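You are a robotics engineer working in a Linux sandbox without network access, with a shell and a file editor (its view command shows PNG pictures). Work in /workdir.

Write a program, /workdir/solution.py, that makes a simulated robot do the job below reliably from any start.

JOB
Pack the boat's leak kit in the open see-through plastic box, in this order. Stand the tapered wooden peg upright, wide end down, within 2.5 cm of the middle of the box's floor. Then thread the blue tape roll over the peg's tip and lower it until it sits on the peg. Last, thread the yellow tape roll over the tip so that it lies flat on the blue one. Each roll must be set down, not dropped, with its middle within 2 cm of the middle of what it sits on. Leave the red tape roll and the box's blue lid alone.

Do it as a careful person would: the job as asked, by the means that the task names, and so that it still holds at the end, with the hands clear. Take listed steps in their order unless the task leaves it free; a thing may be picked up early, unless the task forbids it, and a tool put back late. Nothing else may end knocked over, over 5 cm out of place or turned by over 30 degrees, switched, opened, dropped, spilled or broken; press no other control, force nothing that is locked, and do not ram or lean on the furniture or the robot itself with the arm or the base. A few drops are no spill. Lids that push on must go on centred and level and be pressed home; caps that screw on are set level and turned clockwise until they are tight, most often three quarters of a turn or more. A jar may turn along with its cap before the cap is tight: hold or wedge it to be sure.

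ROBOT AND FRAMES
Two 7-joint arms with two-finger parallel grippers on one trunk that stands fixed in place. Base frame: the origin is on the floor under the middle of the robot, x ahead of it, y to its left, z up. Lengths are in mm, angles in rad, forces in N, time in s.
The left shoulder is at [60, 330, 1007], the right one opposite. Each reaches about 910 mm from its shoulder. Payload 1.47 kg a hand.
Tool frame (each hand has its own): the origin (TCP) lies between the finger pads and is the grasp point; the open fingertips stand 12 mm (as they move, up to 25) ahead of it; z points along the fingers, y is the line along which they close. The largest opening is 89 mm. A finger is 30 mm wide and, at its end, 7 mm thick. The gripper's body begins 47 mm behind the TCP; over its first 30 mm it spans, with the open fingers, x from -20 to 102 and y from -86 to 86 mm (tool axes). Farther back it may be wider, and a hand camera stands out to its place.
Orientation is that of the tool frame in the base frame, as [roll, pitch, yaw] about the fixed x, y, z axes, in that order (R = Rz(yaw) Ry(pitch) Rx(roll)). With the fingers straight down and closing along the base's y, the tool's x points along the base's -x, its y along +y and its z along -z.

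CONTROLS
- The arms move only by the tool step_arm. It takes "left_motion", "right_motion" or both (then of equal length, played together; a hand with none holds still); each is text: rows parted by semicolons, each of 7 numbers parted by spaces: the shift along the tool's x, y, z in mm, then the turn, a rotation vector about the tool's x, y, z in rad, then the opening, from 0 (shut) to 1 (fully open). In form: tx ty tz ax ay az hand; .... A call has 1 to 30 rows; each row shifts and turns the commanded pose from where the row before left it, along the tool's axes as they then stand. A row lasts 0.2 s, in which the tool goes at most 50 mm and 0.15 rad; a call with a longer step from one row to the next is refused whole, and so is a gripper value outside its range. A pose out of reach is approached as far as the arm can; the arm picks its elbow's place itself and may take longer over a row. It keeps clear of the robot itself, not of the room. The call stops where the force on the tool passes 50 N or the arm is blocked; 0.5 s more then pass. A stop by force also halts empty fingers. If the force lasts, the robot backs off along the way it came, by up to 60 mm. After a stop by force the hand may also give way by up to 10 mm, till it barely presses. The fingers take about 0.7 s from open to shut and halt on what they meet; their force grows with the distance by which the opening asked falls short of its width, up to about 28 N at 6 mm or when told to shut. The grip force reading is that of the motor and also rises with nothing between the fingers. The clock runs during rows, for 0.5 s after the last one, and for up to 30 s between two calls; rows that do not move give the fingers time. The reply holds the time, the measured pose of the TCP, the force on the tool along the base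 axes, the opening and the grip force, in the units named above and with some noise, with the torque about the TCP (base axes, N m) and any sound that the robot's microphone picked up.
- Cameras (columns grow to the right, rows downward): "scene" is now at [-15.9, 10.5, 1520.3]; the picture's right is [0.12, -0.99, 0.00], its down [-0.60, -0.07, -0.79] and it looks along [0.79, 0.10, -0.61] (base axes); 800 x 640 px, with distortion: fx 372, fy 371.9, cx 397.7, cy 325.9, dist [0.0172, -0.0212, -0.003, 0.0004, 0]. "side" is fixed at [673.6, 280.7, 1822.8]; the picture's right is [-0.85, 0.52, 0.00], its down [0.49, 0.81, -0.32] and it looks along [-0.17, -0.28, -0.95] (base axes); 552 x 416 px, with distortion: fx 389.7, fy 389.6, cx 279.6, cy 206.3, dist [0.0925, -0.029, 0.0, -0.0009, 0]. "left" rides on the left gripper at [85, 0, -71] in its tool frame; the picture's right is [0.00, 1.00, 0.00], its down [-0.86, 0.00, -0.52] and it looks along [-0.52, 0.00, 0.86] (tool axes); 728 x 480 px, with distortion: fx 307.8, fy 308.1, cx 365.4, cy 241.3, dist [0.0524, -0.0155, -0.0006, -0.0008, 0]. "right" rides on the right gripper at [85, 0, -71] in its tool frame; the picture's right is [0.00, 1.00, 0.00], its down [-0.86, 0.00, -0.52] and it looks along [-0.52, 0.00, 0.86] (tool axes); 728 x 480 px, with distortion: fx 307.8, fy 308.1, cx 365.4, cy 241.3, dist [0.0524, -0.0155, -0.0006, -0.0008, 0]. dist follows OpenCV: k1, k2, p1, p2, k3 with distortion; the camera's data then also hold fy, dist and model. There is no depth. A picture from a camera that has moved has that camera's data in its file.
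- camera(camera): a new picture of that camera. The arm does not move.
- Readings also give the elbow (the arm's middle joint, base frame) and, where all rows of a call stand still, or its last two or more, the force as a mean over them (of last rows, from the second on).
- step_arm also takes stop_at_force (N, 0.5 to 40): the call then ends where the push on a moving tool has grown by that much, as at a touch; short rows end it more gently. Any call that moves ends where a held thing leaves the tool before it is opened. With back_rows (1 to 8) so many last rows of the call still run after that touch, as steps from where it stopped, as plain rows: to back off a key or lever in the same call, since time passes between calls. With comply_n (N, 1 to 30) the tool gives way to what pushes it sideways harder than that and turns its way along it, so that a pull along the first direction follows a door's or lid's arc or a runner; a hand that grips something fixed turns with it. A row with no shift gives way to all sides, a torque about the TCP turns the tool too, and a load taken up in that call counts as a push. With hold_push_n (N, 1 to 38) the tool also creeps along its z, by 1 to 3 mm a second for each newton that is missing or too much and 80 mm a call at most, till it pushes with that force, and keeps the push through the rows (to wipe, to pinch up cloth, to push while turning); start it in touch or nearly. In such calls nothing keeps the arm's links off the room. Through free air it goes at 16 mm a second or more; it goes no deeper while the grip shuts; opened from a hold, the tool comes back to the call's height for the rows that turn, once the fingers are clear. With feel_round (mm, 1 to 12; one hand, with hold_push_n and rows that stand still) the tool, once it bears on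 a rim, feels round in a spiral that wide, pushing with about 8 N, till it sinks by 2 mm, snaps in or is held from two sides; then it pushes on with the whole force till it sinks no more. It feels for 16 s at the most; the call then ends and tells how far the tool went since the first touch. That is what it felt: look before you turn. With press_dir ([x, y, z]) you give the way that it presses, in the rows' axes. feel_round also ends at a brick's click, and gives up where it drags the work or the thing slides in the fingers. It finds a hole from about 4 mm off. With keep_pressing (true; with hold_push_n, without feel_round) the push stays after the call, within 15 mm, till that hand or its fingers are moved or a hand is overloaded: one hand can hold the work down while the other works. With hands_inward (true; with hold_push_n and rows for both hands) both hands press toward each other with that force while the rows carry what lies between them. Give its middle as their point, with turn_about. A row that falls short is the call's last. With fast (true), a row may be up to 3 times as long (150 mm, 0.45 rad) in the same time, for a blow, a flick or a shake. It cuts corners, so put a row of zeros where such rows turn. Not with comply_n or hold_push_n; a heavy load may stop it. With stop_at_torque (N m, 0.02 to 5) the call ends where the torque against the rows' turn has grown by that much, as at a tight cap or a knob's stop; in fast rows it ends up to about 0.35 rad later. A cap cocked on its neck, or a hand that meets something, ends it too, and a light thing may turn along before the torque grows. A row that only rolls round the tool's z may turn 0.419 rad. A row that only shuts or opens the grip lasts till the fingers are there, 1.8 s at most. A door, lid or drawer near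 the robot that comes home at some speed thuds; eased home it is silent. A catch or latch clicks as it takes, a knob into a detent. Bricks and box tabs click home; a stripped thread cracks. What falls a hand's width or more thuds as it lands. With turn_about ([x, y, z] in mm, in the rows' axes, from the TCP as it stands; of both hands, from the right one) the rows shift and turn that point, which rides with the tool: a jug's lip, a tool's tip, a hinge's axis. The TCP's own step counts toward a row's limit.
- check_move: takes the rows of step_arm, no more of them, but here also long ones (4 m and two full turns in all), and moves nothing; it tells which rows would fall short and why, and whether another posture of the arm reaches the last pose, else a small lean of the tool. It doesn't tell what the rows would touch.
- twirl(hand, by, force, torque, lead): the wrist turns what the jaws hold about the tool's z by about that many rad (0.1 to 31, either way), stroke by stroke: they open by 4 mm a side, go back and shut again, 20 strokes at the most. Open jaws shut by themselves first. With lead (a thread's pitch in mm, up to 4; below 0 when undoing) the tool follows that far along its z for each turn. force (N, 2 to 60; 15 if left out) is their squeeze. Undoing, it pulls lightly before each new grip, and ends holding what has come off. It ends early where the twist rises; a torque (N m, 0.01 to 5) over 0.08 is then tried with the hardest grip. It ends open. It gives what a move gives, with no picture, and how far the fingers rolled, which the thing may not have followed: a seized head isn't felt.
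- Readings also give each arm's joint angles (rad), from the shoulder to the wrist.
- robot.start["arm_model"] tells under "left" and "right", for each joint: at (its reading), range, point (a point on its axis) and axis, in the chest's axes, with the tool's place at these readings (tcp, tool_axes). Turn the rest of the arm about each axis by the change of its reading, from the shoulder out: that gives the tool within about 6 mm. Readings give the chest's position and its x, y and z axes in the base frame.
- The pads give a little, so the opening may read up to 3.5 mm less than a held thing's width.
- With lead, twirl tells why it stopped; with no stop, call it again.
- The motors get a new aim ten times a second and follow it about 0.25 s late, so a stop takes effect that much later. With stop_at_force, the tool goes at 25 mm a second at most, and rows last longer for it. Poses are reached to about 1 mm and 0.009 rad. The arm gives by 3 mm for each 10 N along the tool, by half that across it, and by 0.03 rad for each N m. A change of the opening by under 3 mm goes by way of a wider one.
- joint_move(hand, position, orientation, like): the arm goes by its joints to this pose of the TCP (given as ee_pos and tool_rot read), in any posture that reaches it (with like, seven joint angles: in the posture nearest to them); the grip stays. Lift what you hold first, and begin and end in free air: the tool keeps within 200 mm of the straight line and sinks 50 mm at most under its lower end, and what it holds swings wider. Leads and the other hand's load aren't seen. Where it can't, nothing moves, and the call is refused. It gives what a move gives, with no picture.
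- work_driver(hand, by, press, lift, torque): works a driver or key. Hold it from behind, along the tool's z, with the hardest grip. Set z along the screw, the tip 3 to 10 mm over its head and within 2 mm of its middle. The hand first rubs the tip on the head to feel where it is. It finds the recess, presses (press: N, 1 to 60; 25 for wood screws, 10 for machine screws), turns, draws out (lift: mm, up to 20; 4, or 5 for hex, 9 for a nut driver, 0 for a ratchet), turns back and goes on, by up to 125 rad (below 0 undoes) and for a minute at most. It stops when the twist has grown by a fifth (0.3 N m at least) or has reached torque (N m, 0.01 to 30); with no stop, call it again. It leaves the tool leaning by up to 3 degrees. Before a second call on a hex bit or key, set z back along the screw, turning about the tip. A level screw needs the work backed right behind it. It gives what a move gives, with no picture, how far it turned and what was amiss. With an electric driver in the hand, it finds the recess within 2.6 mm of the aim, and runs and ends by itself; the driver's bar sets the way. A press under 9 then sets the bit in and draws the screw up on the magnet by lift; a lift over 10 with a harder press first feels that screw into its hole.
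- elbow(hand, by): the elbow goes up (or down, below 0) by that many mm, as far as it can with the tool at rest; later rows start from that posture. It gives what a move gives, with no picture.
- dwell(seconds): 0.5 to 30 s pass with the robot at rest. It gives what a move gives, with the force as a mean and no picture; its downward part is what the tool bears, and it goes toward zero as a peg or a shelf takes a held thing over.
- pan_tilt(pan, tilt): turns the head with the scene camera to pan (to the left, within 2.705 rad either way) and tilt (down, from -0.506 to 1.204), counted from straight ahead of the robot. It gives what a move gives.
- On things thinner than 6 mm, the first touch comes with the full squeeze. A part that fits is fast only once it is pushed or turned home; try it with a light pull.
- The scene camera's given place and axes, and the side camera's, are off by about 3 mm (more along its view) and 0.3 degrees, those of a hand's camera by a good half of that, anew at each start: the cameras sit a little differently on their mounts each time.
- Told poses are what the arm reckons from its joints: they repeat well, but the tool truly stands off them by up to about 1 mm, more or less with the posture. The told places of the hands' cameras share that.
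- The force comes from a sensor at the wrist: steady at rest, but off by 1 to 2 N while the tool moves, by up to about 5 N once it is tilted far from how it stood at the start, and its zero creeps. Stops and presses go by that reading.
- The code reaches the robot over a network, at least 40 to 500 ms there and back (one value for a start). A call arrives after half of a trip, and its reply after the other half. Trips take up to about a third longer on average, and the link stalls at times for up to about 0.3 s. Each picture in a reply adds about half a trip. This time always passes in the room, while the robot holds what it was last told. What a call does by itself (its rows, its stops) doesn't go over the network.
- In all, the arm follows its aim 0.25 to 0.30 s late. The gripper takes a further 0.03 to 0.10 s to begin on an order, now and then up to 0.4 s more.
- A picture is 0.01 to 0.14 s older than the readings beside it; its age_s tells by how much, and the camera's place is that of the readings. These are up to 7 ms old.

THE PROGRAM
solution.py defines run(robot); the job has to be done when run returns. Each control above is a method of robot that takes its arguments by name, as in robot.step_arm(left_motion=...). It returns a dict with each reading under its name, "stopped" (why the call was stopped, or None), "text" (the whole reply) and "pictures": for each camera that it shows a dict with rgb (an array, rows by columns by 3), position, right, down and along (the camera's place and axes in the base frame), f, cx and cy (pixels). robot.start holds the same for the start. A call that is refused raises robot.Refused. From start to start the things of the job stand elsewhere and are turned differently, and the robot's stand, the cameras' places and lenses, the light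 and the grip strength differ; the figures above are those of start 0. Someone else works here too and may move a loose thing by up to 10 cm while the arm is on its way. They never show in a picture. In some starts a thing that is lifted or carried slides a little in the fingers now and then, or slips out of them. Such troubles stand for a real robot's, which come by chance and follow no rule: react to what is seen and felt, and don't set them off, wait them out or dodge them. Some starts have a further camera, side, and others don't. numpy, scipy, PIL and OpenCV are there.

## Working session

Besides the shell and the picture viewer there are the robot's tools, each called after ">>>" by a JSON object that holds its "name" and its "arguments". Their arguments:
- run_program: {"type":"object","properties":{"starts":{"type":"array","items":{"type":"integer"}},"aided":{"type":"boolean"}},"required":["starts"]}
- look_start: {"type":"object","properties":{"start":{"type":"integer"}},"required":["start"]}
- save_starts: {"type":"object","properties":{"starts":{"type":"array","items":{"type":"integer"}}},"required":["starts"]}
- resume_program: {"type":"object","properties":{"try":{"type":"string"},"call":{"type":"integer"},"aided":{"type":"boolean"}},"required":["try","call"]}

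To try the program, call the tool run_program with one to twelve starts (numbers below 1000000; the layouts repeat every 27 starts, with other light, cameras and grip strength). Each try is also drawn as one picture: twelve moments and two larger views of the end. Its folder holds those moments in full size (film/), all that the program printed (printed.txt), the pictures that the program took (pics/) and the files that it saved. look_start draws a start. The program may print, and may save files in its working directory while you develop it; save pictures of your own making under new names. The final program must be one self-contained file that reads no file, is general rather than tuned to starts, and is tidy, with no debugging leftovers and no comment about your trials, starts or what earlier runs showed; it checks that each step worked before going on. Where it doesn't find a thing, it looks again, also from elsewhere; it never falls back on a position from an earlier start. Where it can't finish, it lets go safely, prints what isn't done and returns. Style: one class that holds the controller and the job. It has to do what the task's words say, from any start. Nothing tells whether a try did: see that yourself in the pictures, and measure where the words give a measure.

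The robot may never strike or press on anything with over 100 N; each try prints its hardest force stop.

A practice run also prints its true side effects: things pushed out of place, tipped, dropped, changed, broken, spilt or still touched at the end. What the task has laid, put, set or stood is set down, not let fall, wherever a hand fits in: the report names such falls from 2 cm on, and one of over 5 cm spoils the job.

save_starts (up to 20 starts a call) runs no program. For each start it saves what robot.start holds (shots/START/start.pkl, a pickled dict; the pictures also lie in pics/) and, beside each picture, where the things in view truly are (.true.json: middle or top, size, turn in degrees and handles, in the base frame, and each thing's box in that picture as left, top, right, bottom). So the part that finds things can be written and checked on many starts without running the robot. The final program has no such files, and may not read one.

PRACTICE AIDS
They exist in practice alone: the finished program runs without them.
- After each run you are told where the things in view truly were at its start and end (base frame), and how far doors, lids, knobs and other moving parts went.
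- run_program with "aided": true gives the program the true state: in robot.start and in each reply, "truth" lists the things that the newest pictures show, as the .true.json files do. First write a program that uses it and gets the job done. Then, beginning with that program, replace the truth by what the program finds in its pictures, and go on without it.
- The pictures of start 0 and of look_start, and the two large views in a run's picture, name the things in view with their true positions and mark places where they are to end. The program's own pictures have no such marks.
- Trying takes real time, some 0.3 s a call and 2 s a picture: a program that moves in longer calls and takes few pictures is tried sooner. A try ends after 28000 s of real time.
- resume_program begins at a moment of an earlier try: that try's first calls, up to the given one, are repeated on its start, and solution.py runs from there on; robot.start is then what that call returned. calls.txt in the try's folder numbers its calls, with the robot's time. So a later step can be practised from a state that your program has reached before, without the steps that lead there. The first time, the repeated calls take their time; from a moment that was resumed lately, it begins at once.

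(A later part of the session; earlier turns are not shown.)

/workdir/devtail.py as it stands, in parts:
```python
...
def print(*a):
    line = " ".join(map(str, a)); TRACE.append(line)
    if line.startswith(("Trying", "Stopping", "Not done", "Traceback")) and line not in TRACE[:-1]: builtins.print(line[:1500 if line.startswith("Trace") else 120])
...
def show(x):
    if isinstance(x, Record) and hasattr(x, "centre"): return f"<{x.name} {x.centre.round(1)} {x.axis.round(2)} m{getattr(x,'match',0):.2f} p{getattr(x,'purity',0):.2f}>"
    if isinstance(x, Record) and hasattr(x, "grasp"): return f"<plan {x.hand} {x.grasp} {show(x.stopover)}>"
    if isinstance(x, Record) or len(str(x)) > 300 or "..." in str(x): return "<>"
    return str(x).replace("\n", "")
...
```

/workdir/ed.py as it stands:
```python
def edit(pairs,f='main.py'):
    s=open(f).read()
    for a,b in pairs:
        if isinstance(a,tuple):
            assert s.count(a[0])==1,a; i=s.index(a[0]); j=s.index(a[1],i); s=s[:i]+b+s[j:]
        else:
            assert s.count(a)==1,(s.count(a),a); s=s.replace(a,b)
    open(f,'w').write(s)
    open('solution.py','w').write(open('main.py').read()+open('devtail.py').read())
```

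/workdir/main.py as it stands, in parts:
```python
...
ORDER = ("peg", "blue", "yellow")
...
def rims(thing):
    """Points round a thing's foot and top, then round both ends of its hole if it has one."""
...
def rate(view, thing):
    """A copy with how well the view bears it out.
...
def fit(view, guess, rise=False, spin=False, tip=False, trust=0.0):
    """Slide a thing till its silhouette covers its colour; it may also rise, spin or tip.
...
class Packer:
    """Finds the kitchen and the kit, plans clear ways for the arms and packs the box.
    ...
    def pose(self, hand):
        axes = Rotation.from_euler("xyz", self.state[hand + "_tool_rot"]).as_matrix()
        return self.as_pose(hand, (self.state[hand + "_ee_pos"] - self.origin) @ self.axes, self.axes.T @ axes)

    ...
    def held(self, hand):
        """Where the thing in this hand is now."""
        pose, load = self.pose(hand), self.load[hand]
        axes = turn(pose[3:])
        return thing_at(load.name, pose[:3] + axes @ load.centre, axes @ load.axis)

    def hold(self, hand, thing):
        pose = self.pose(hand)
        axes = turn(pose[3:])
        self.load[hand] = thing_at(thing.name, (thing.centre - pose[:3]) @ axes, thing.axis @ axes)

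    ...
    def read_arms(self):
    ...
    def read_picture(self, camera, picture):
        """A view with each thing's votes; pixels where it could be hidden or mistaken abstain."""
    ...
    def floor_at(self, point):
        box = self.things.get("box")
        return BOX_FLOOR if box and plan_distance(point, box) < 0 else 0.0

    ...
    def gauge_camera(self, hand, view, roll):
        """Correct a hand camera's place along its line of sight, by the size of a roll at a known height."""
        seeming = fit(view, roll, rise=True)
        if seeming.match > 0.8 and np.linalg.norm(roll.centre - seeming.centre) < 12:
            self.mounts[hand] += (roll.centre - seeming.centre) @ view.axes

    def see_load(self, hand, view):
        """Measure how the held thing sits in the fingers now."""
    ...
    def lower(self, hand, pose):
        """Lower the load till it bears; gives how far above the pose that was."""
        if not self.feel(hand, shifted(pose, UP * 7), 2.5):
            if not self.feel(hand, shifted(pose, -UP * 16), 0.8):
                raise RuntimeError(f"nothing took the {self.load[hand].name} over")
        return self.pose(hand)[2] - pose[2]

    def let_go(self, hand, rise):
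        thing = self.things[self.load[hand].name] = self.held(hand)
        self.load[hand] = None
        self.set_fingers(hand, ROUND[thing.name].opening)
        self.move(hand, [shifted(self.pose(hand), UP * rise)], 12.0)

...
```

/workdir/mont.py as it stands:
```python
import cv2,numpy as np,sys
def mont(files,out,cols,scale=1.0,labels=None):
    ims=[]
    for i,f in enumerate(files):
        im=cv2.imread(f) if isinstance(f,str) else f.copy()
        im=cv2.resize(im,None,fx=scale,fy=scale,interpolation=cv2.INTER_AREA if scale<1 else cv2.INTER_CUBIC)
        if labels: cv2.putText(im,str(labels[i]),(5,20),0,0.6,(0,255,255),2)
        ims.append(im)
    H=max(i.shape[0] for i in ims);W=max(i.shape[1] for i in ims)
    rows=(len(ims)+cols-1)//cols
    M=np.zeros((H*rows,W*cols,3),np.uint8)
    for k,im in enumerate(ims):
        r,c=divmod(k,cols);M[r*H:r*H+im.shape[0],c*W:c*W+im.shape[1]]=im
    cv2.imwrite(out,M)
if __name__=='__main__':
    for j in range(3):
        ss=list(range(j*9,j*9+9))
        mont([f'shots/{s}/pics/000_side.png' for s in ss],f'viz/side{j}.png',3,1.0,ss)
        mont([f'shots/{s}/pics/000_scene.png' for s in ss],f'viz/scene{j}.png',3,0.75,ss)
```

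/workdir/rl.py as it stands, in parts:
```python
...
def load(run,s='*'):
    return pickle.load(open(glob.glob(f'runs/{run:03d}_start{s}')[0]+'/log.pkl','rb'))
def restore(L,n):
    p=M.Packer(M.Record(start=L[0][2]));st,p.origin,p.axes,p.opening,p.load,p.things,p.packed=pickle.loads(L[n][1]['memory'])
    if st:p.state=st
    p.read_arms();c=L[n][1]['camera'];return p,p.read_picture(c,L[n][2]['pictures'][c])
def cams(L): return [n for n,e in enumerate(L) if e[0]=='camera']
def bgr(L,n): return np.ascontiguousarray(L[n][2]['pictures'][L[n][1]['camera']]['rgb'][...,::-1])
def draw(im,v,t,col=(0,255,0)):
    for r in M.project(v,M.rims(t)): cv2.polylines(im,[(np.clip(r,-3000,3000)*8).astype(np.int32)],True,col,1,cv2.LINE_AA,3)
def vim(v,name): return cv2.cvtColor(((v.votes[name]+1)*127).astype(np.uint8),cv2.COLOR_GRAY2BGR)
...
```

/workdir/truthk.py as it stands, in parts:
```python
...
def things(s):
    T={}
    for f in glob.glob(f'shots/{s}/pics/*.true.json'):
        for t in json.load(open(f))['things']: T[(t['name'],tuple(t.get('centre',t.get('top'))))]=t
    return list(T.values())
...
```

View /workdir/runs/017_start3250/film.png

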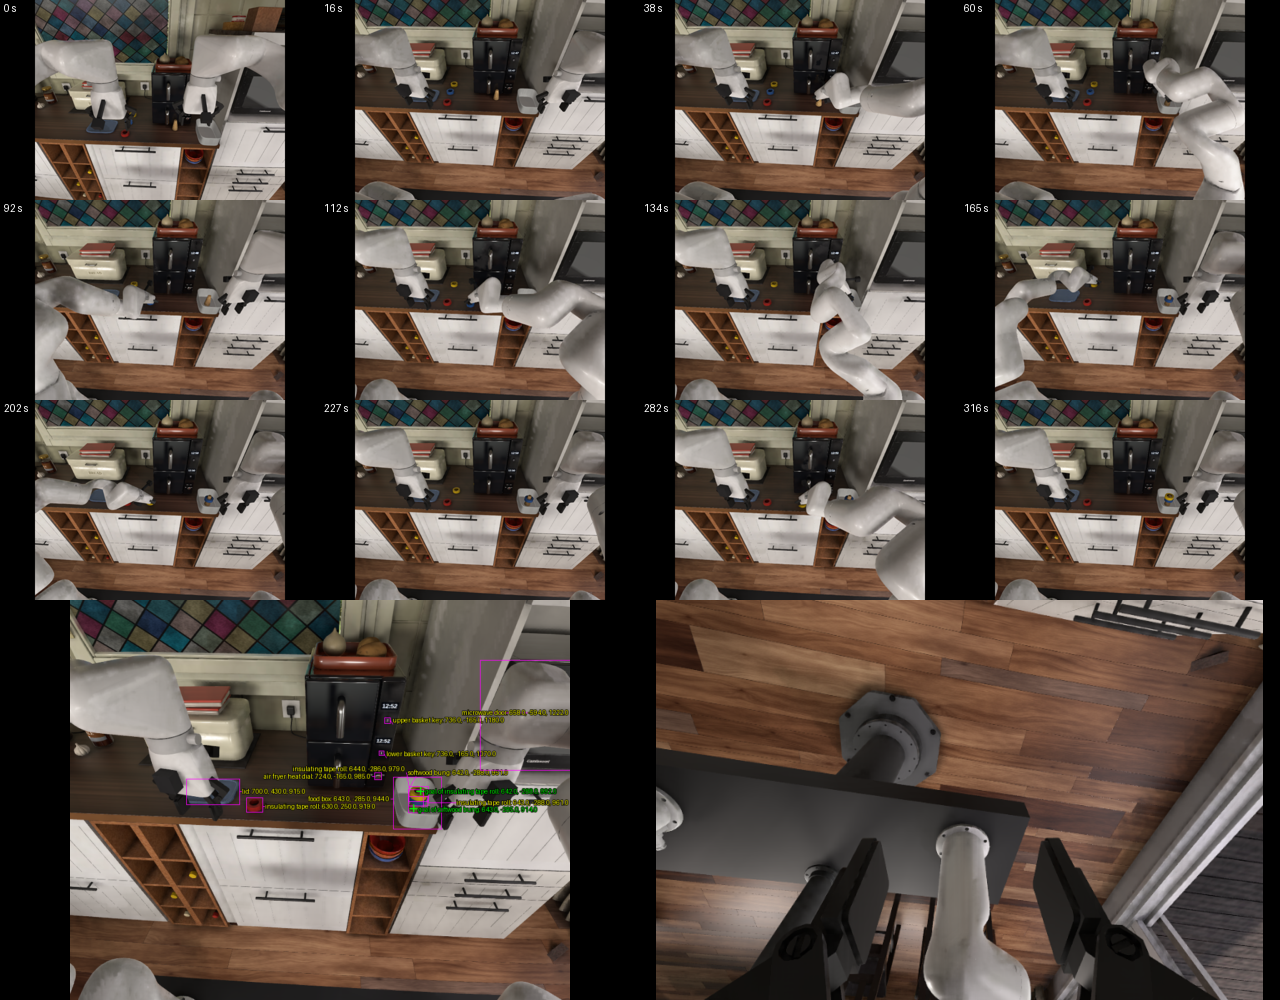

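```bash
cd /workdir && grep -c Trying runs/017_start3253/trace.txt; sed -n 133,175p runs/017_start3253/trace.txt | cut -c1-170 | grep -v "detect(<>, \(lid\|red\|box\|blue\|yellow\)"; cat data.py; cat > t_pick.py <<'E'
from data import *
import sys
run,s=int(sys.argv[1]),int(sys.argv[2]);L=load(run,s);ims=[]
for n in map(int,sys.argv[4:]):
    p,v=restore(L,n);name=sys.argv[3]
    t=M.fit(v,p.things[name],trust=.005);r=M.rate(v,p.things[name])
    print(n,p.things[name].centre,t.centre,t.match,t.shown,t.purity,r.match,r.shown,r.purity)
    im=bgr(L,n);draw(im,v,p.things[name]);draw(im,v,t,(0,0,255));ims.append(im)
    ims.append(cv2.cvtColor(((v.votes[name]+1)*127).astype(np.uint8),cv2.COLOR_GRAY2BGR))
mont(ims,'viz/a.png',2,1,list(range(len(ims))))
E
OMP_NUM_THREADS=1 python t_pick.py 17 3253 peg 15 26
```

```text
3
route(right, [-40.  330.  210.    0.    0.9   0. ]) -> [[-163.53   76.16  218.38    0.53    0.22    0.  ] [ -58.36  205.76  242.25    0.32    0.36    0.  ] [ -38.72  242.
  #42 t106 r 24r [-41.2 329.9 210.8] [ 0. 52. -0.] F[-0.1, -0.3, 0.2] op42.9 g0.0   
  #43 camera right
detect(<>, peg) -> <peg [134.7 233.5  37.5] [0. 0. 1.] m0.82 p1.00>  [0.2s]
plan(peg) -> <plan right [126.19 235.28  65.52  -0.21   0.61  -0.  ] None>  [5.7s]
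route(right, [ 86.92 243.62 122.86  -0.21   0.61  -0.  ]) -> [array([ 86.92, 243.62, 122.86,  -0.21,   0.61,  -0.  ])]  [0.0s]
  #44 t114 r 6r [ 87.4 244.5 122.7] [-12.  35.  -0.] F[-0.2, -0.4, 0.9] op42.9 g0.1   
  #45 camera right
detect(<>, peg) -> <peg [134.5 234.3  37.5] [0. 0. 1.] m0.87 p1.00>  [0.2s]
  #46 t118 r 5r [ 98.7 241.4 106.3] [-12.  35.  -0.] F[-0.7, -0.2, 0.8] op42.9 g0.1 6.0  
  #47 t121 r 13r [126.2 235.4  64.9] [-12.  35.  -0.] F[0.0, -0.6, 0.5] op42.9 g0.1 6.0  
  #48 camera right
  #49 t122 r 3r [126.4 235.7  65.4] [-12.  35.  -0.] F[-0.1, -0.6, 0.3] op28.4 g28.0   
hold(right, <peg [133.2 234.9  37.5] [0. 0. 1.] m0.42 p0.47>) -> None <peg [133.2 234.9  37.5] [-0. -0.  1.] m0.00 p0.00><peg [-10.5  -0.7  26.7] [ 0.58  0.   -0.82] m0.0
  #50 t124 r 4r [126.1 235.7  85.6] [-12.  35.   0.] F[-0.1, -0.6, 0.1] op28.4 g27.7   
  #51 camera scene
placing(right, <peg [ 80.8 109.5  41.5] [0. 0. 1.] m0.00 p0.00>) -> [ 74.03 108.8   69.4    0.     0.61  -0.  ]  [0.0s]
route(right, [ 74.03 108.8  165.4    0.     0.61  -0.  ]) -> [[ 69.78 246.16 140.    -0.34   0.61   0.01] [ 79.3  172.17 191.99   0.12   0.61   0.  ] [ 87.16 153.92 177.6
  #52 t128 r 16r [ 74.2 108.9 165.6] [ 0. 35. -0.] F[-0.1, -0.4, -0.2] op28.4 g27.3   
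  #53 camera right
hold(right, <peg [ 81.7 109.4 137.7] [ 0. -0.  1.] m0.86 p0.96>) -> None <peg [ 81.7 109.4 137.7] [ 0. -0.  1.] m0.00 p0.00><peg [-9.9 -0.5 27.1] [ 0.58  0.   -0.82] m0.0
placing(right, <peg [ 80.8 109.5  41.5] [0. 0. 1.] m0.00 p0.00>) -> [ 73.29 108.99  69.4    0.     0.61  -0.  ]  [0.0s]
route(right, [ 73.29 108.99 160.4    0.     0.61  -0.  ]) -> [array([ 73.29, 108.99, 160.4 ,   0.  ,   0.61,  -0.  ])]  [0.0s]
  #54 t130 r 2r [ 73.5 109.3 160. ] [ 0. 35. -0.] F[-0.3, -0.3, 0.1] op28.4 g27.6   
  #55 camera right
hold(right, <peg [ 81.2 109.5 132.1] [ 0. -0.  1.] m0.87 p0.96>) -> None <peg [ 81.2 109.5 132.1] [ 0. -0.  1.] m0.00 p0.00><peg [-9.8 -0.2 27.2] [ 0.58  0.   -0.82] m0.0
  #56 t131 r 2r [ 73.4 109.4 154.5] [ 0. 35. -0.] F[-0.3, -0.4, 0.1] op28.4 g27.8 3.5  
  #57 t138 r 30r [ 73.4 108.8  81.3] [ 0. 35. -0.] F[0.0, -0.3, 0.5] op28.4 g27.9 3.5  
  #58 t139 r 2r [ 73.3 109.   76.4] [ 0. 35. -0.] F[-0.3, -0.3, 0.5] op28.4 g28.4 3.5  
  #59 t142 r 29r [ 72.5 109.7  69.5] [ 0. 35. -0.] F[0.0, -0.3, 1.1] op28.4 g28.0 3.5 stopped in row 13 (right hand): the force on the tool changed by as mu 
lower(right, [ 73.14 109.34  69.4    0.     0.61  -0.  ]) -> 0.10015403874830042  [0.0s]
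from rl import *
from truthk import *
def true_things(rep,s,p,prev):
    """true things in the program's frame; rolls are told apart by continuity"""
    out={}
    for t in rep.get('truth',[]):
        if 'centre' not in t:continue
        c=(np.array(t['centre'])-p.origin)@p.axes
        if t['name']=='softwood bung':n='peg'
        elif t['name']=='food box':n='box'
        elif t['name']=='lid':n='lid'
        elif t['name'].startswith('insul'):
            n=[k for k in('blue','yellow','red') if k not in out];red=np.linalg.norm(c-(65,598,9))<15
            rolls=[u for u in rep['truth'] if u['name'].startswith('insul') and np.linalg.norm((np.array(u['centre'])-p.origin)@p.axes-(65,598,9))>=15]
            if red:n='red'
            elif len(rolls)==2:n=n[0]
            else:
                held=[l.name for l in p.load.values() if l and l.name!='peg'];n=held[0] if held else min(('blue','yellow'),key=lambda k:np.linalg.norm(prev[k]-c))
        else:continue
        out[n]=M.thing_at(n,c+(0,0,.5*(n=='peg')),M.level(np.radians(t['yaw']))@p.axes if n in M.OBLONG else M.UP);out[n].tilt=t['tilt'];prev[n]=c
    return out
def frames(pattern='runs/*',first=5):
    for d in sorted(glob.glob(pattern)):
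        if int(d[5:8])<first or not glob.glob(d+'/log.pkl'):continue
        s=int(d.split('start')[1]);L=pickle.load(open(d+'/log.pkl','rb'));prev=layout(s)
        for n in cams(L)[:32]:
            if 'truth' not in L[n][2]:continue
            p,v=restore(L,n);yield d[5:],n,L,p,v,true_things(L[n][2],s,p,prev)
def mask(v,t):
    m=np.zeros(v.rgb.shape[:2],np.uint8);r=M.rims(t)
    if ((r-v.position)@v.axes[:,2]).min()<10:return m
    r=np.clip(M.project(v,r),-3000,3000).astype(np.float32);cv2.fillConvexPoly(m,cv2.convexHull(r[:2].reshape(-1,2)).round().astype(np.int32),1)
    if len(r)>2:cv2.fillConvexPoly(m,r[3].round().astype(np.int32),2)
    return m
if __name__=='__main__':
    rng=np.random.default_rng(0);D=[]
    for d,n,L,p,v,T in frames():
        im=cv2.GaussianBlur(v.rgb.astype(np.float32),(0,0),.9);ms={k:mask(v,t) for k,t in T.items()};hid=v.votes['box']==0
        anym=cv2.dilate(np.max([m for m in ms.values()]+[hid.astype(np.uint8)],0),np.ones((13,13)))>0
        ys,xs=np.nonzero(~anym);k=rng.choice(len(ys),6000);px=np.c_[xs[k],ys[k]];g=M.on_plane(v,px,0)
        ok=(g[:,0]>5)&(g[:,0]<420)&(g[:,1]>5)&(g[:,1]<900);line=np.linspace(v.position,g,40);ok&=np.min([M.block_distance(line,B).min(0) for B in M.FIXTURES],0)>0
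        D.append((d,n,v.close,'bg',im[px[ok,1],px[ok,0]],g[ok]))
        for k,m in ms.items():
            m=(m==1)&~(hid&(k!="box"))
            for o in ms:
                if o!=k and o!='box':m&=ms[o]==0
            m=cv2.erode(m.astype(np.uint8),np.ones((7,7)))>0
            if m.sum()>20:D.append((d,n,v.close,k,im[m][rng.choice(m.sum(),300)],None))
    pickle.dump(D,open('pix.pkl','wb'))
15 [134.08 235.02  37.5 ] [133.19 234.46  37.5 ] 0.3598554486505435 0.8704851258617502 0.41339643603249276 0.34446199518549064 0.8737620432003145 0.39422860934063364
26 [134.44 234.9   37.5 ] [133.2 234.8  37.5] 0.3089820459455537 0.8746700082396375 0.35325556270919994 0.29243898776539484 0.8830998315427571 0.3311505418979755
```

View /workdir/viz/a.png

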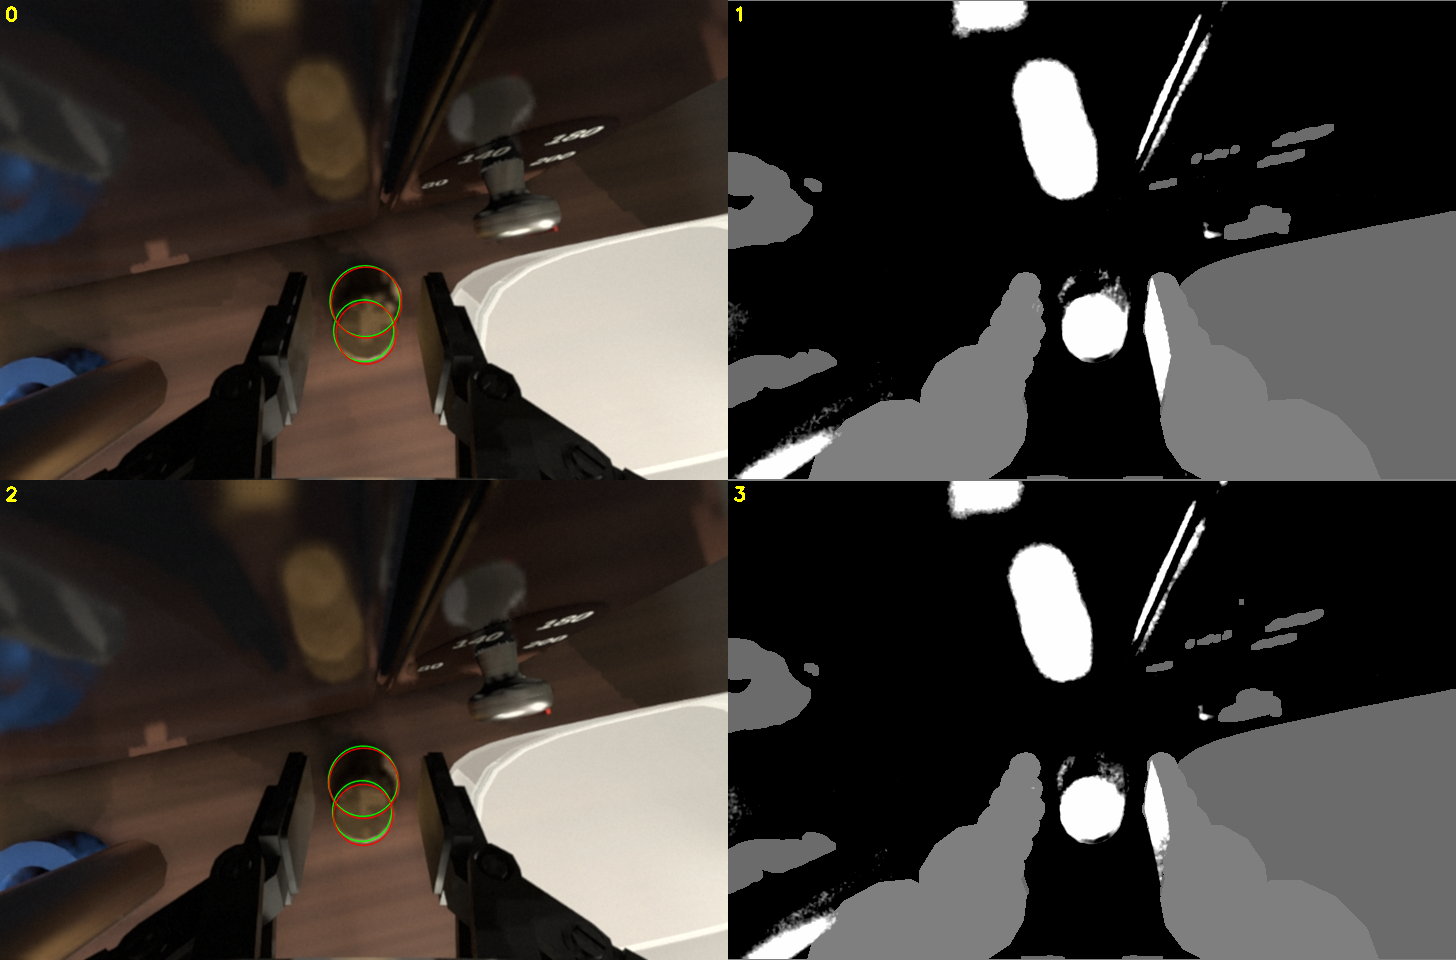

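```bash
cd /workdir && cat rl.py && cat t_log.py && wc -l f3.txt f4.txt && grep -h FAIL f3.txt f4.txt | cut -c1-250; ps aux | grep stress2 | head
```

```text
import pickle,glob,numpy as np,cv2,main as M
from mont import mont
np.set_printoptions(precision=2,suppress=True,linewidth=200)
def load(run,s='*'):
    return pickle.load(open(glob.glob(f'runs/{run:03d}_start{s}')[0]+'/log.pkl','rb'))
def restore(L,n):
    p=M.Packer(M.Record(start=L[0][2]));st,p.origin,p.axes,p.opening,p.load,p.things,p.packed=pickle.loads(L[n][1]['memory'])
    if st:p.state=st
    p.read_arms();c=L[n][1]['camera'];return p,p.read_picture(c,L[n][2]['pictures'][c])
def cams(L): return [n for n,e in enumerate(L) if e[0]=='camera']
def bgr(L,n): return np.ascontiguousarray(L[n][2]['pictures'][L[n][1]['camera']]['rgb'][...,::-1])
def draw(im,v,t,col=(0,255,0)):
    for r in M.project(v,M.rims(t)): cv2.polylines(im,[(np.clip(r,-3000,3000)*8).astype(np.int32)],True,col,1,cv2.LINE_AA,3)
def vim(v,name): return cv2.cvtColor(((v.votes[name]+1)*127).astype(np.uint8),cv2.COLOR_GRAY2BGR)
def show(x): return f"<{x.name} {x.centre.round(1)} {x.axis.round(2)} m{getattr(x,'match',0):.2f}>" if x else 'None'
if __name__=='__main__':
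    import sys
    L=load(int(sys.argv[1]),sys.argv[2]);ns=list(map(int,sys.argv[3:])) or cams(L)
    k=len(ns);mont([bgr(L,n) for n in ns],'viz/a.png',2 if k<=6 else 3 if k<=12 else 5,1 if k<=6 else .75 if k<=12 else .5,ns)
from data import *
import sys
for d,n,L,p,v,T in frames(sys.argv[1] if len(sys.argv)>1 else 'runs/*',7):
    before=dict(p.things);seen=p.notice(v);out=''
    for k in seen:
        t=p.things[k]
        if k in T:
            e=np.linalg.norm(t.centre[:2]-T[k].centre[:2])
            if e>(5 if v.close else 13) or (k in M.ROUND and t.axis[2]<.9):out+=f' {k} err {e:.0f} m{t.match:.2f} p{t.purity:.2f} z{t.axis[2]:.0f};'
        else:out+=f' {k} not in truth {show(t)};'
    for k in T:
        if k not in seen and k in before and k not in p.packed and k!='lid':
            r=M.rate(v,T[k])
            if r.shown>.6:out+=f' {k} unseen s{r.shown:.2f} p{r.purity:.2f};'
    if p.packed and v.close and any(p.load.values()):
        if M.plan_distance(p.pose(L[n][1]['camera'])[:3],T['box'])<30 if 'box' in T else 0:
            ok=p.see_stack(v,p.packed);out+=f' stack {ok} {(p.things[p.packed[-1]].centre-T[p.packed[-1]].centre).round(1)}'
    if out:print(d,n,L[n][1]['camera'],out)
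  67 f3.txt
  60 f4.txt
 127 total
18 lay 18 FAIL cpu 79 picks 0 retries 7 short 0 ['peg->[265.  89.  38.]'] ['no hand has room to take the peg to the box']
111 lay 4 FAIL cpu 119 picks 2 retries 7 short 0 ['yellow->[357. 540.   9.]'] ['no hand has room to take the yellow to the box']
agent     6598  0.0  0.0   4320  2616 ?        S    20:53   0:00 grep stress2
```

```bash
cd /workdir && grep -h "^hold(" runs/01[0-7]_*/trace.txt | sed -E 's/^hold\((left|right), <([a-z]+) .{0,70}? m([0-9.-]+) p([0-9.-]+)>\).*/\2 \3 \4/' | awk '{print $1, $2}' | sort -k1,1 -k2,2n | awk '{c[$1]++; if(c[$1]<=8) s[$1]=s[$1]" "$2} END{for(k in s) print k, c[k], s[k]}' | cut -c1-200 | head; grep -h "^see_stack.*False" runs/01[0-7]_*/trace.txt | cut -c1-120 | head; OMP_NUM_THREADS=1 python t_pick.py 17 3255 blue 53
```

```text
yellow 105  0.72 0.72 0.79 0.79 0.80 0.81 0.82 0.82
peg 124  0.42 0.44 0.54 0.58 0.61 0.62 0.62 0.63
blue 85  0.45 0.57 0.64 0.66 0.72 0.75 0.75 0.76
53 [ 65.88 453.18  19.82] [ 46.33 369.99  19.82] 0.11999461820533538 0.1336136160599611 0.8980717814828542 -1.0 1.0 -1.0
```

```bash
cd /workdir && sed -n 58,122p runs/017_start3255/trace.txt | cut -c1-220 | grep -v "detect(<>, \(lid\|red\|box\|yellow\)"
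```

```text
placing(left, <peg [ 81.6 108.9  41.5] [0. 0. 1.] m0.00 p0.00>) -> [ 77.3  111.33  66.    -0.35   0.61  -0.  ]  [0.0s]
route(left, [ 77.3  111.33 157.    -0.35   0.61  -0.  ]) -> [array([ 77.3 , 111.33, 157.  ,  -0.35,   0.61,  -0.  ])]  [0.0s]
  #20 t51 l 2r [ 78.  111.4 156.7] [-20.  35.  -0.] F[-0.2, 0.2, -0.1] op30.0 g20.0   
  #21 camera left
hold(left, <peg [ 82.2 108.2 132.2] [-0.  0.  1.] m0.87 p0.97>) -> None <peg [ 82.2 108.2 132.2] [-0.  0.  1.] m0.00 p0.00><peg [-10.1   1.6  22.9] [ 0.58  0.   -0.82] m0.00 p0.00> [0.0s]
  #22 t52 l 2r [ 77.4 112.4 150.6] [-20.  34.  -0.] F[0.1, 0.2, -0.3] op30.0 g19.6 3.5  
  #23 t59 l 30r [ 76.9 111.7  77.1] [-20.  36.  -0.] F[0.2, 0.3, -0.3] op30.0 g20.1 3.5  
  #24 t60 l 2r [ 77.6 112.1  73.1] [-20.  35.  -0.] F[0.0, 0.0, -0.3] op30.0 g19.8 3.5  
  #25 t64 l 29r [ 77.1 112.5  66.2] [-20.  35.  -0.] F[0.2, 0.1, 0.8] op30.0 g20.2 3.5 stopped in row 13 (left hand): the force on the tool changed by as muc 
lower(left, [ 77.56 112.15  66.    -0.35   0.61  -0.  ]) -> 0.1961696078602415  [0.0s]
  #27 t66 l 3r [ 77.1 112.4  66.2] [-20.  35.  -0.] F[0.1, 0.3, -0.2] op52.0 g0.1   
  #28 t69 l 9r [ 77.1 112.3 156.9] [-20.  35.  -0.] F[0.3, 0.2, -0.2] op52.0 g0.1   
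  #29 camera left
see_stack(<>, ['peg']) -> True  [0.0s]
inspect(left, peg) -> None <peg [ 79.7 109.1  41.5] [0. 0. 1.] m0.00 p0.00> [0.2s]
plan(blue) -> <plan left [ 98.24 288.93  28.91  -2.62  -0.44  -0.  ] <blue [ 60. 440.   9.] [0. 0. 1.] m0.00 p0.00>>  [4.8s]
route(left, [ 72.62 274.14  92.35  -2.62  -0.44  -0.  ]) -> [[-27.47 169.17 147.5   -0.92   0.35  -0.  ] [-29.42 193.24 129.61  -1.48   0.1   -0.  ] [-18.38 233.69 125.53  -2.16  -0.17  -0.  ] [ 72.62 274.14  92.35  -2.6
  #30 t82 l 30r [  1.6 242.6 118.9] [-130.  -13.   -0.] F[0.1, 0.2, 0.0] op69.6 g0.0   
  #31 t84 l 6r [ 73.1 274.5  91. ] [-150.  -25.    0.] F[0.2, 0.2, 0.1] op69.6 g0.0   
  #32 camera left
detect(<>, blue) -> <blue [107.1 296.6   9. ] [0. 0. 1.] m0.79 p1.00>  [0.0s]
  #33 t86 l 5r [ 81.8 280.6  72.5] [-150.  -30.   -0.] F[-0.1, 0.1, -0.2] op69.6 g0.1 6.0  
  #34 t90 l 13r [103.6 295.4  28.7] [-150.  -30.    0.] F[0.1, 0.1, 0.0] op69.6 g0.1 6.0  
  #35 camera left
  #36 t92 l 3r [103.4 295.2  28.7] [-150.  -30.    0.] F[0.1, 0.1, -0.1] op50.0 g20.4   
hold(left, <blue [108.2 297.    9. ] [0. 0. 1.] m0.99 p1.00>) -> None <blue [108.2 297.    9. ] [0. 0. 1.] m0.00 p0.00><blue [ 5.4 -0.9 19.6] [-0.5  -0.   -0.87] m0.00 p0.00> [0.0s]
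  #37 t93 l 4r [103.5 294.7  48.8] [-150.  -30.   -0.] F[-0.1, 0.3, -0.9] op50.0 g19.6   
placing(left, <blue [ 60. 440.   9.] [0. 0. 1.] m0.00 p0.00>) -> [ 57.4  435.51  29.23  -1.92  -0.52   0.  ]  [0.0s]
route(left, [ 57.4  435.51  57.23  -1.92  -0.52   0.  ]) -> [[ 72.02 294.67  48.8   -2.62  -0.52  -0.  ] [ 39.32 394.96  53.02  -2.23  -0.52   0.  ] [ 55.   435.51  57.23  -1.94  -0.52   0.  ] [ 57.4  435.51  57.23  -1.9
  #38 t98 l 14r [ 57.2 435.5  57.6] [-110.  -30.    0.] F[-0.1, 0.1, -0.6] op50.0 g19.6   
  #39 camera left
hold(left, <blue [ 52.6 422.5  48.8] [-0. -0.  1.] m0.45 p0.70>) -> None <blue [ 52.6 422.5  48.8] [-0. -0.  1.] m0.00 p0.00><blue [16.3 -0.1  0.7] [-0.5  -0.   -0.87] m0.00 p0.00> [0.0s]
route(left, [ 64.62 453.    37.78  -1.92  -0.52   0.  ]) -> [array([ 64.62, 453.  ,  37.78,  -1.92,  -0.52,   0.  ])]  [0.0s]
  #40 t99 l 2r [ 65.  453.1  37.5] [-110.  -30.    0.] F[0.0, 0.2, -0.4] op50.0 g19.5   
  #41 t101 l 6r [ 65.  452.4  28.5] [-110.  -30.   -0.] F[-0.1, 0.3, -0.1] op50.0 g19.8 3.5 stopped in row 6 (left hand): the force on the tool changed by as much 
lower(left, [ 64.62 453.    17.78  -1.92  -0.52   0.  ]) -> 10.824749535110659  [0.0s]
  #43 t104 l 3r [ 64.9 452.4  28.6] [-110.  -30.    0.] F[0.0, 0.2, -0.2] op70.4 g0.2   
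  #44 t105 l 2r [ 64.6 452.6  31.9] [-110.  -30.   -0.] F[-0.1, 0.2, -0.3] op70.4 g0.1   
  #45 t107 l 5r [ 52.  420.   79.3] [-110.  -30.    0.] F[0.0, 0.1, -0.3] op70.4 g0.0   
route(left, [-184.13  575.06  227.      0.      0.      0.  ]) -> [array([-184.13,  575.06,  227.  ,    0.  ,    0.  ,    0.  ])]  [0.0s]
  #46 t113 l 24r [-183.6  574.9  226.3] [0. 0. 0.] F[0.4, 0.1, -0.5] op70.4 g0.0   
plan(blue) -> <plan right [ 56.71 435.6   39.93   0.82   0.7   -0.  ] None>  [1.6s]
route(right, [ 25.88 402.83  93.55   0.82   0.7   -0.  ]) -> [[-145.39  118.75  192.96    0.47    0.18   -0.  ] [ -88.3   213.45  159.83    0.58    0.35   -0.  ] [ -31.21  308.14  126.69    0.7     0.53   -0.  ] [  25.88
  #47 t119 r 16r [ 25.6 403.3  94.7] [47. 40.  0.] F[0.4, 1.3, 0.5] op70.0 g0.1   
  #48 camera right
detect(<>, blue) -> <blue [ 67.2 454.7   9. ] [0. 0. 1.] m0.84 p1.00>  [0.0s]
route(right, [ 31.31 416.    93.55   0.82   0.7   -0.  ]) -> [array([ 31.31, 416.  ,  93.55,   0.82,   0.7 ,  -0.  ])]  [0.0s]
  #49 t121 r 2r [ 31.4 415.8  93.1] [47. 40.  0.] F[-0.2, 0.4, 0.0] op70.0 g0.0   
  #50 camera right
detect(<>, blue) -> <blue [ 67.1 454.3   9. ] [0. 0. 1.] m0.86 p1.00>  [0.0s]
  #51 t124 r 5r [ 40.6 426.2  76.8] [46. 40.  0.] F[0.4, 0.8, -0.4] op70.0 g0.0 6.0  
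  #52 t127 r 13r [ 62.4 448.5  39.8] [47. 40. -1.] F[0.0, 0.7, -0.3] op70.0 g0.1 6.0  
```

```bash
cd /workdir && cat > t_held.py <<'E'
from data import *
import sys
run,s=int(sys.argv[1]),int(sys.argv[2]);L=load(run,s);ims=[]
for n in map(int,sys.argv[3:]):
    p,v=restore(L,n);h=L[n][1]['camera'];b=p.held(h);name=b.name
    r=M.rate(v,b);p.see_load(h,v);t=M.rate(v,p.held(h))
    print(n,show(r),r.shown,r.purity,show(t),t.shown,t.purity)
    im=bgr(L,n);draw(im,v,b);draw(im,v,t,(0,0,255));ims+=[im,vim(v,name)]
mont(ims,'viz/a.png',2,1,list(range(len(ims))))
E
OMP_NUM_THREADS=1 python t_held.py 17 3255 39
```

```text
39 <blue [ 59.9 440.   37.9] [-0. -0.  1.] m0.69> 0.8505901517608793 0.8104661051089649 <blue [ 57.6 438.3  37.9] [-0. -0.  1.] m0.70> 0.8448231019747379 0.8295021153848794
```

View /workdir/viz/a.png

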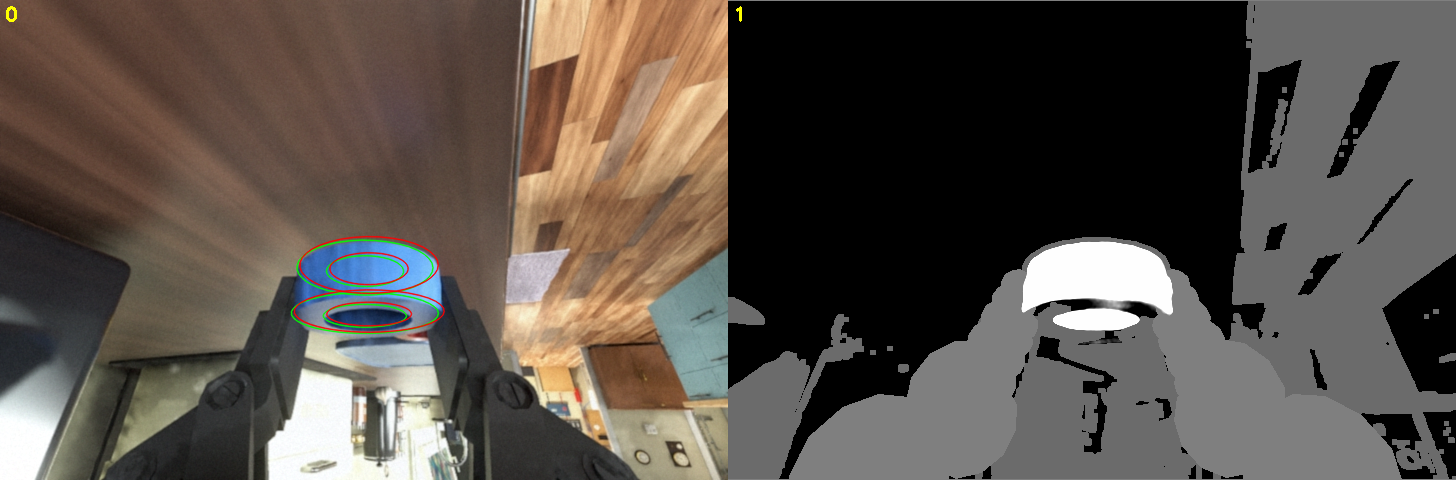

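```bash
cd /workdir && cat > t_gauge.py <<'E'
from data import *
import sys
"""replay gauge + see_load over logged runs, carrying the mounts along"""
for d in sorted(glob.glob(sys.argv[1])):
    if not glob.glob(d+'/log.pkl'):continue
    L=pickle.load(open(d+'/log.pkl','rb'));mounts=None;out=''
    for n in cams(L):
        h=L[n][1]['camera']
        if h not in M.HANDS:continue
        st,origin,axes,opening,load_,things,packed=pickle.loads(L[n][1]['memory'])
        nxt=L[n+1] if n+1<len(L) else None
        shuts=nxt and nxt[0]=='step_arm' and not load_[h] and nxt[1].get(h+'_motion','').endswith(' 0.0000')
        if not(shuts or load_[h]):continue
        p=M.Packer(M.Record(start=L[0][2]));p.state,p.origin,p.axes,p.opening,p.load,p.things,p.packed=st,origin,axes,opening,load_,things,packed
        p.read_arms()
        if mounts:p.mounts=mounts
        mounts=p.mounts
        v=p.read_picture(h,L[n][2]['pictures'][h])
        if shuts:
            name=M.ORDER[len(packed)]
            if name!='peg':
                t=M.fit(v,p.things[name],trust=.005);p.gauge_camera(h,v,t);out+=f' #{n} gauge {h[0]} t{np.degrees(p.pose(h)[4]):.0f} {mounts[h].round(1)};'
        else:
            b=p.held(h);tr=.03 if b.name=='peg' else .002
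            f=M.fit(v,b,trust=tr);s=M.fit(v,f,rise=True,trust=tr);t=M.fit(v,s,rise=True,tip=True,trust=.01)
            if abs(s.centre[2]-f.centre[2])>4 or t.match>s.match+.04 or np.linalg.norm(f.centre-b.centre)>3:
                out+=f' #{n} {b.name} flat {np.linalg.norm(f.centre-b.centre):.1f} m{f.match:.2f} dz {s.centre[2]-f.centre[2]:.1f} m{s.match:.2f} tip m{t.match:.2f};'
    print(d[5:],out,flush=True)
E
OMP_NUM_THREADS=1 python t_gauge.py 'runs/01[237]_*' | cut -c1-330
```

```text
012_start1013  #32 gauge l t45 [-0.3  1.4  4.3]; #49 gauge r t40 [-0.   1.4  4.4]; #70 gauge r t40 [-0.   1.8  5.6];
012_start1015  #32 gauge l t45 [0.  1.1 2.9]; #49 gauge r t40 [-0.1  0.7  1.7]; #68 gauge r t45 [-0.1  0.9  2.3];
012_start1016  #31 gauge r t25 [-0.   0.   0.1]; #51 gauge l t45 [-0.3  1.1  2.7]; #68 gauge r t45 [-0.1  0.9  2.5];
012_start1018  #17 peg flat 5.1 m0.74 dz 1.1 m0.73 tip m0.51; #36 gauge r t40 [-0.2 -0.5 -2.8]; #55 gauge r t50 [-0.3  0.2 -1.2];
012_start1019  #31 gauge r t40 [0.  0.2 0.6]; #51 gauge l t45 [-0.2 -0.6 -1.5]; #70 gauge r t40 [-0.  1.  2.];
012_start1021  #31 gauge r t40 [ 0.1 -0.3 -1.3]; #36 blue flat 3.2 m0.83 dz 0.2 m0.83 tip m0.83; #50 gauge r t50 [ 0.   0.1 -0.4]; #55 yellow flat 3.2 m0.92 dz -2.1 m0.96 tip m0.96;
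012_start1022  #32 gauge l t45 [-0.1  0.5  1.3]; #49 gauge r t40 [-0.1  0.3  1.2]; #68 gauge r t45 [-0.1  0.5  1.8]; #73 yellow flat 3.0 m0.92 dz -2.0 m0.97 tip m0.97;
012_start1023  #18 peg flat 5.7 m0.68 dz 0.9 m0.67 tip m0.57; #35 gauge r t40 [ 0.1 -0.2 -0.7]; #57 gauge l t45 [-0.1  0.9  2.2]; #74 gauge r t45 [0.  0.3 0.4];
012_start1024  #33 gauge r t40 [-0.1  0.5  2.1]; #40 blue flat 0.7 m0.78 dz 5.0 m0.73 tip m0.73; #52 gauge r t55 [-0.1  1.1  3.5]; #57 yellow flat 2.8 m0.82 dz -4.2 m0.89 tip m0.89;
012_start1025  #37 gauge r t45 [-0.   0.9  2. ]; #44 blue flat 1.7 m0.84 dz 4.7 m0.78 tip m0.78; #57 gauge l t45 [-0.   0.   0.1]; #78 gauge r t50 [-0.1  0.9  1.8];
017_start3243  #34 gauge l t40 [0.1 0.4 2.5]; #53 gauge l t45 [0.1 1.3 4.2];
017_start3248  #19 peg flat 4.0 m0.54 dz 0.3 m0.54 tip m0.55; #36 gauge r t25 [0.2 0.4 1.8]; #55 gauge r t35 [0.3 0.6 2.8];
017_start3250  #36 gauge l t45 [0.2 1.  2.1]; #53 gauge r t40 [-0.   0.1  0.2]; #73 gauge l t45 [0.2 1.3 2.8]; #90 gauge l t45 [0.1 1.2 2.5]; #123 gauge l t45 [0.1 1.5 3.2]; #140 gauge r t40 [-0.1  0.6  2. ];
017_start3251  #31 gauge r t40 [-0.1 -0.3 -1.6]; #51 gauge l t45 [0.1 1.5 3.5]; #68 gauge r t45 [-0.1  0.5  0.3];
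017_start3253  #68 gauge r t40 [-0.   0.1  0.2]; #88 gauge l t45 [-0.   1.3  2.5]; #105 gauge l t45 [-0.   1.5  3.1];
017_start3255  #35 gauge l t-30 [ 0.2 -0.3  4.6]; #39 blue flat 3.1 m0.60 dz 10.9 m0.45 tip m0.45; #66 gauge r t45 [-0.1  1.3  3.2]; #73 blue flat 0.8 m0.86 dz 4.3 m0.82 tip m0.81; #86 gauge l t45 [ 0.2 -0.6  3.9]; #103 gauge l t45 [ 0.2 -1.   2.9]; #108 yellow flat 3.9 m0.93 dz -2.4 m0.98 tip m0.98;
017_start3257  #33 gauge r t25 [-0.  -0.  -0.1]; #53 gauge l t45 [-0.2  1.9  3.7]; #70 gauge r t45 [0.1 0.5 1.9];
017_start3258  #39 gauge l t35 [-0.   1.   3.3]; #58 gauge l t45 [0.  1.2 3.9];
017_start3261  #41 peg flat 5.4 m0.68 dz 0.2 m0.67 tip m0.62; #56 gauge r t50 [ 0.2 -1.7 -4.1]; #63 blue flat 0.6 m0.87 dz 4.4 m0.83 tip m0.83; #75 gauge r t45 [ 0.3 -1.5 -3.5]; #82 yellow flat 0.2 m0.79 dz -4.0 m0.85 tip m0.85;
017_start3266  #31 gauge r t40 [0.1 2.  4.7]; #52 gauge l t45 [0.  0.8 2. ]; #69 gauge r t45 [0.1 2.9 6.5];
```

```bash
cd /workdir && python - <<'E'
from ed import edit
edit([
("        elif abs(slid.centre[2] - found.centre[2]) > 8:\n","        elif abs(slid.centre[2] - found.centre[2]) > 8 and slid.match > found.match - 0.05:\n"),
("        if thing.match < 0.4 or np.linalg.norm(thing.centre - self.things[name].centre) > 6:","        if thing.match < 0 or np.linalg.norm(thing.centre - self.things[name].centre) > 6:"),
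("""        self.lower(hand, pose)
        self.let_go(hand, 4.0)
""","""        self.lower(hand, pose)
        thing = self.held(hand)
        thing.centre[2] += self.floor_at(thing.centre) - rims(thing)[..., 2].min()
        self.hold(hand, thing)
        self.let_go(hand, 4.0)
"""),
])
E
diff main.py main_v11.py; for n in peg blue yellow box; do echo $n; grep -h "^detect(<>, $n) -> <" runs/01[237]_*/trace.txt | sed -E 's/.* m([0-9.-]+) p([0-9.-]+)>.*/\2/' | sort -n | awk '{a[NR]=$1} END{print NR, a[1], a[int(NR*.01)+1], a[int(NR*.03)], a[int(NR*.1)], a[int(NR*.5)]}'; done; grep -h "^Trying" runs/01[0-7]_*/trace.txt | cut -c1-80| sort | uniq -c
```

```text
714c714
<         elif abs(slid.centre[2] - found.centre[2]) > 8 and slid.match > found.match - 0.05:
---
>         elif abs(slid.centre[2] - found.centre[2]) > 8:
1052c1052
<         if thing.match < 0 or np.linalg.norm(thing.centre - self.things[name].centre) > 6:
---
>         if thing.match < 0.4 or np.linalg.norm(thing.centre - self.things[name].centre) > 6:
1094,1096d1093
<         thing = self.held(hand)
<         thing.centre[2] += self.floor_at(thing.centre) - rims(thing)[..., 2].min()
<         self.hold(hand, thing)
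peg
82 0.72 0.72 0.92 0.97 1.00
blue
110 0.29 0.30 0.30 0.86 0.98
yellow
131 0.88 0.89 0.93 0.99 1.00
box
230 0.73 0.76 0.77 0.83 0.92
      1 Trying again: no hand has room to take the peg to the box
      1 Trying again: staged: the peg lies on its side
      1 Trying again: the blue is not between the fingers
      1 Trying again: the hand has no room to set the peg down
      1 Trying again: the hand has no room to set the yellow down
      1 Trying again: the left arm did not get there (None)
      4 Trying again: the left arm has no clear way
      6 Trying again: the peg is not between the fingers
      1 Trying again: the peg slipped out of the fingers
      1 Trying staged [ 59.52 360.62  23.97] [-0.96  0.26 -0.14]
```

```bash
cd /workdir && sleep 240; wc -l f3.txt f4.txt; grep -h -v "retries 0 short 0" f3.txt f4.txt | cut -c1-230
```

```text
  80 f3.txt
  80 f4.txt
 160 total
2 lay 2 OK cpu 22 picks 3 retries 1 short 0 ['peg->[ 58. 271.  38.]', 'box->[ 83. 144.  34.]'] ['the right arm has no clear way']
18 lay 18 FAIL cpu 79 picks 0 retries 7 short 0 ['peg->[265.  89.  38.]'] ['no hand has room to take the peg to the box']
58 lay 18 OK cpu 111 picks 4 retries 1 short 0 ['peg->[228. 108.  38.]', 'box->[ 64. 215.  34.]', 'yellow->[237. 525.   9.]'] ['the peg does not stay put']
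82 lay 2 OK cpu 34 picks 4 retries 1 short 0 ['blue->[ 37. 508.   9.]'] ['the right arm has no clear way']
90 lay 10 OK cpu 32 picks 5 retries 1 short 0 ['peg->[108. 271.  38.]', 'box->[ 53. 145.  34.]', 'yellow->[371. 631.   9.]'] ['the hand has no room to set the blue down']
111 lay 4 FAIL cpu 119 picks 2 retries 7 short 0 ['yellow->[357. 540.   9.]'] ['no hand has room to take the yellow to the box']
112 lay 5 OK cpu 20 picks 4 retries 0 short 1  
140 lay 20 FAIL cpu 179 picks 3 retries 7 short 2 ['peg->[157. 533.  38.]', 'box->[ 56. 156.  34.]'] ['the left arm has no clear way']
145 lay 25 OK cpu 18 picks 3 retries 1 short 0 ['peg->[106. 488.  38.]'] ['the blue does not stay put']
152 lay 5 OK cpu 15 picks 4 retries 0 short 1  
```

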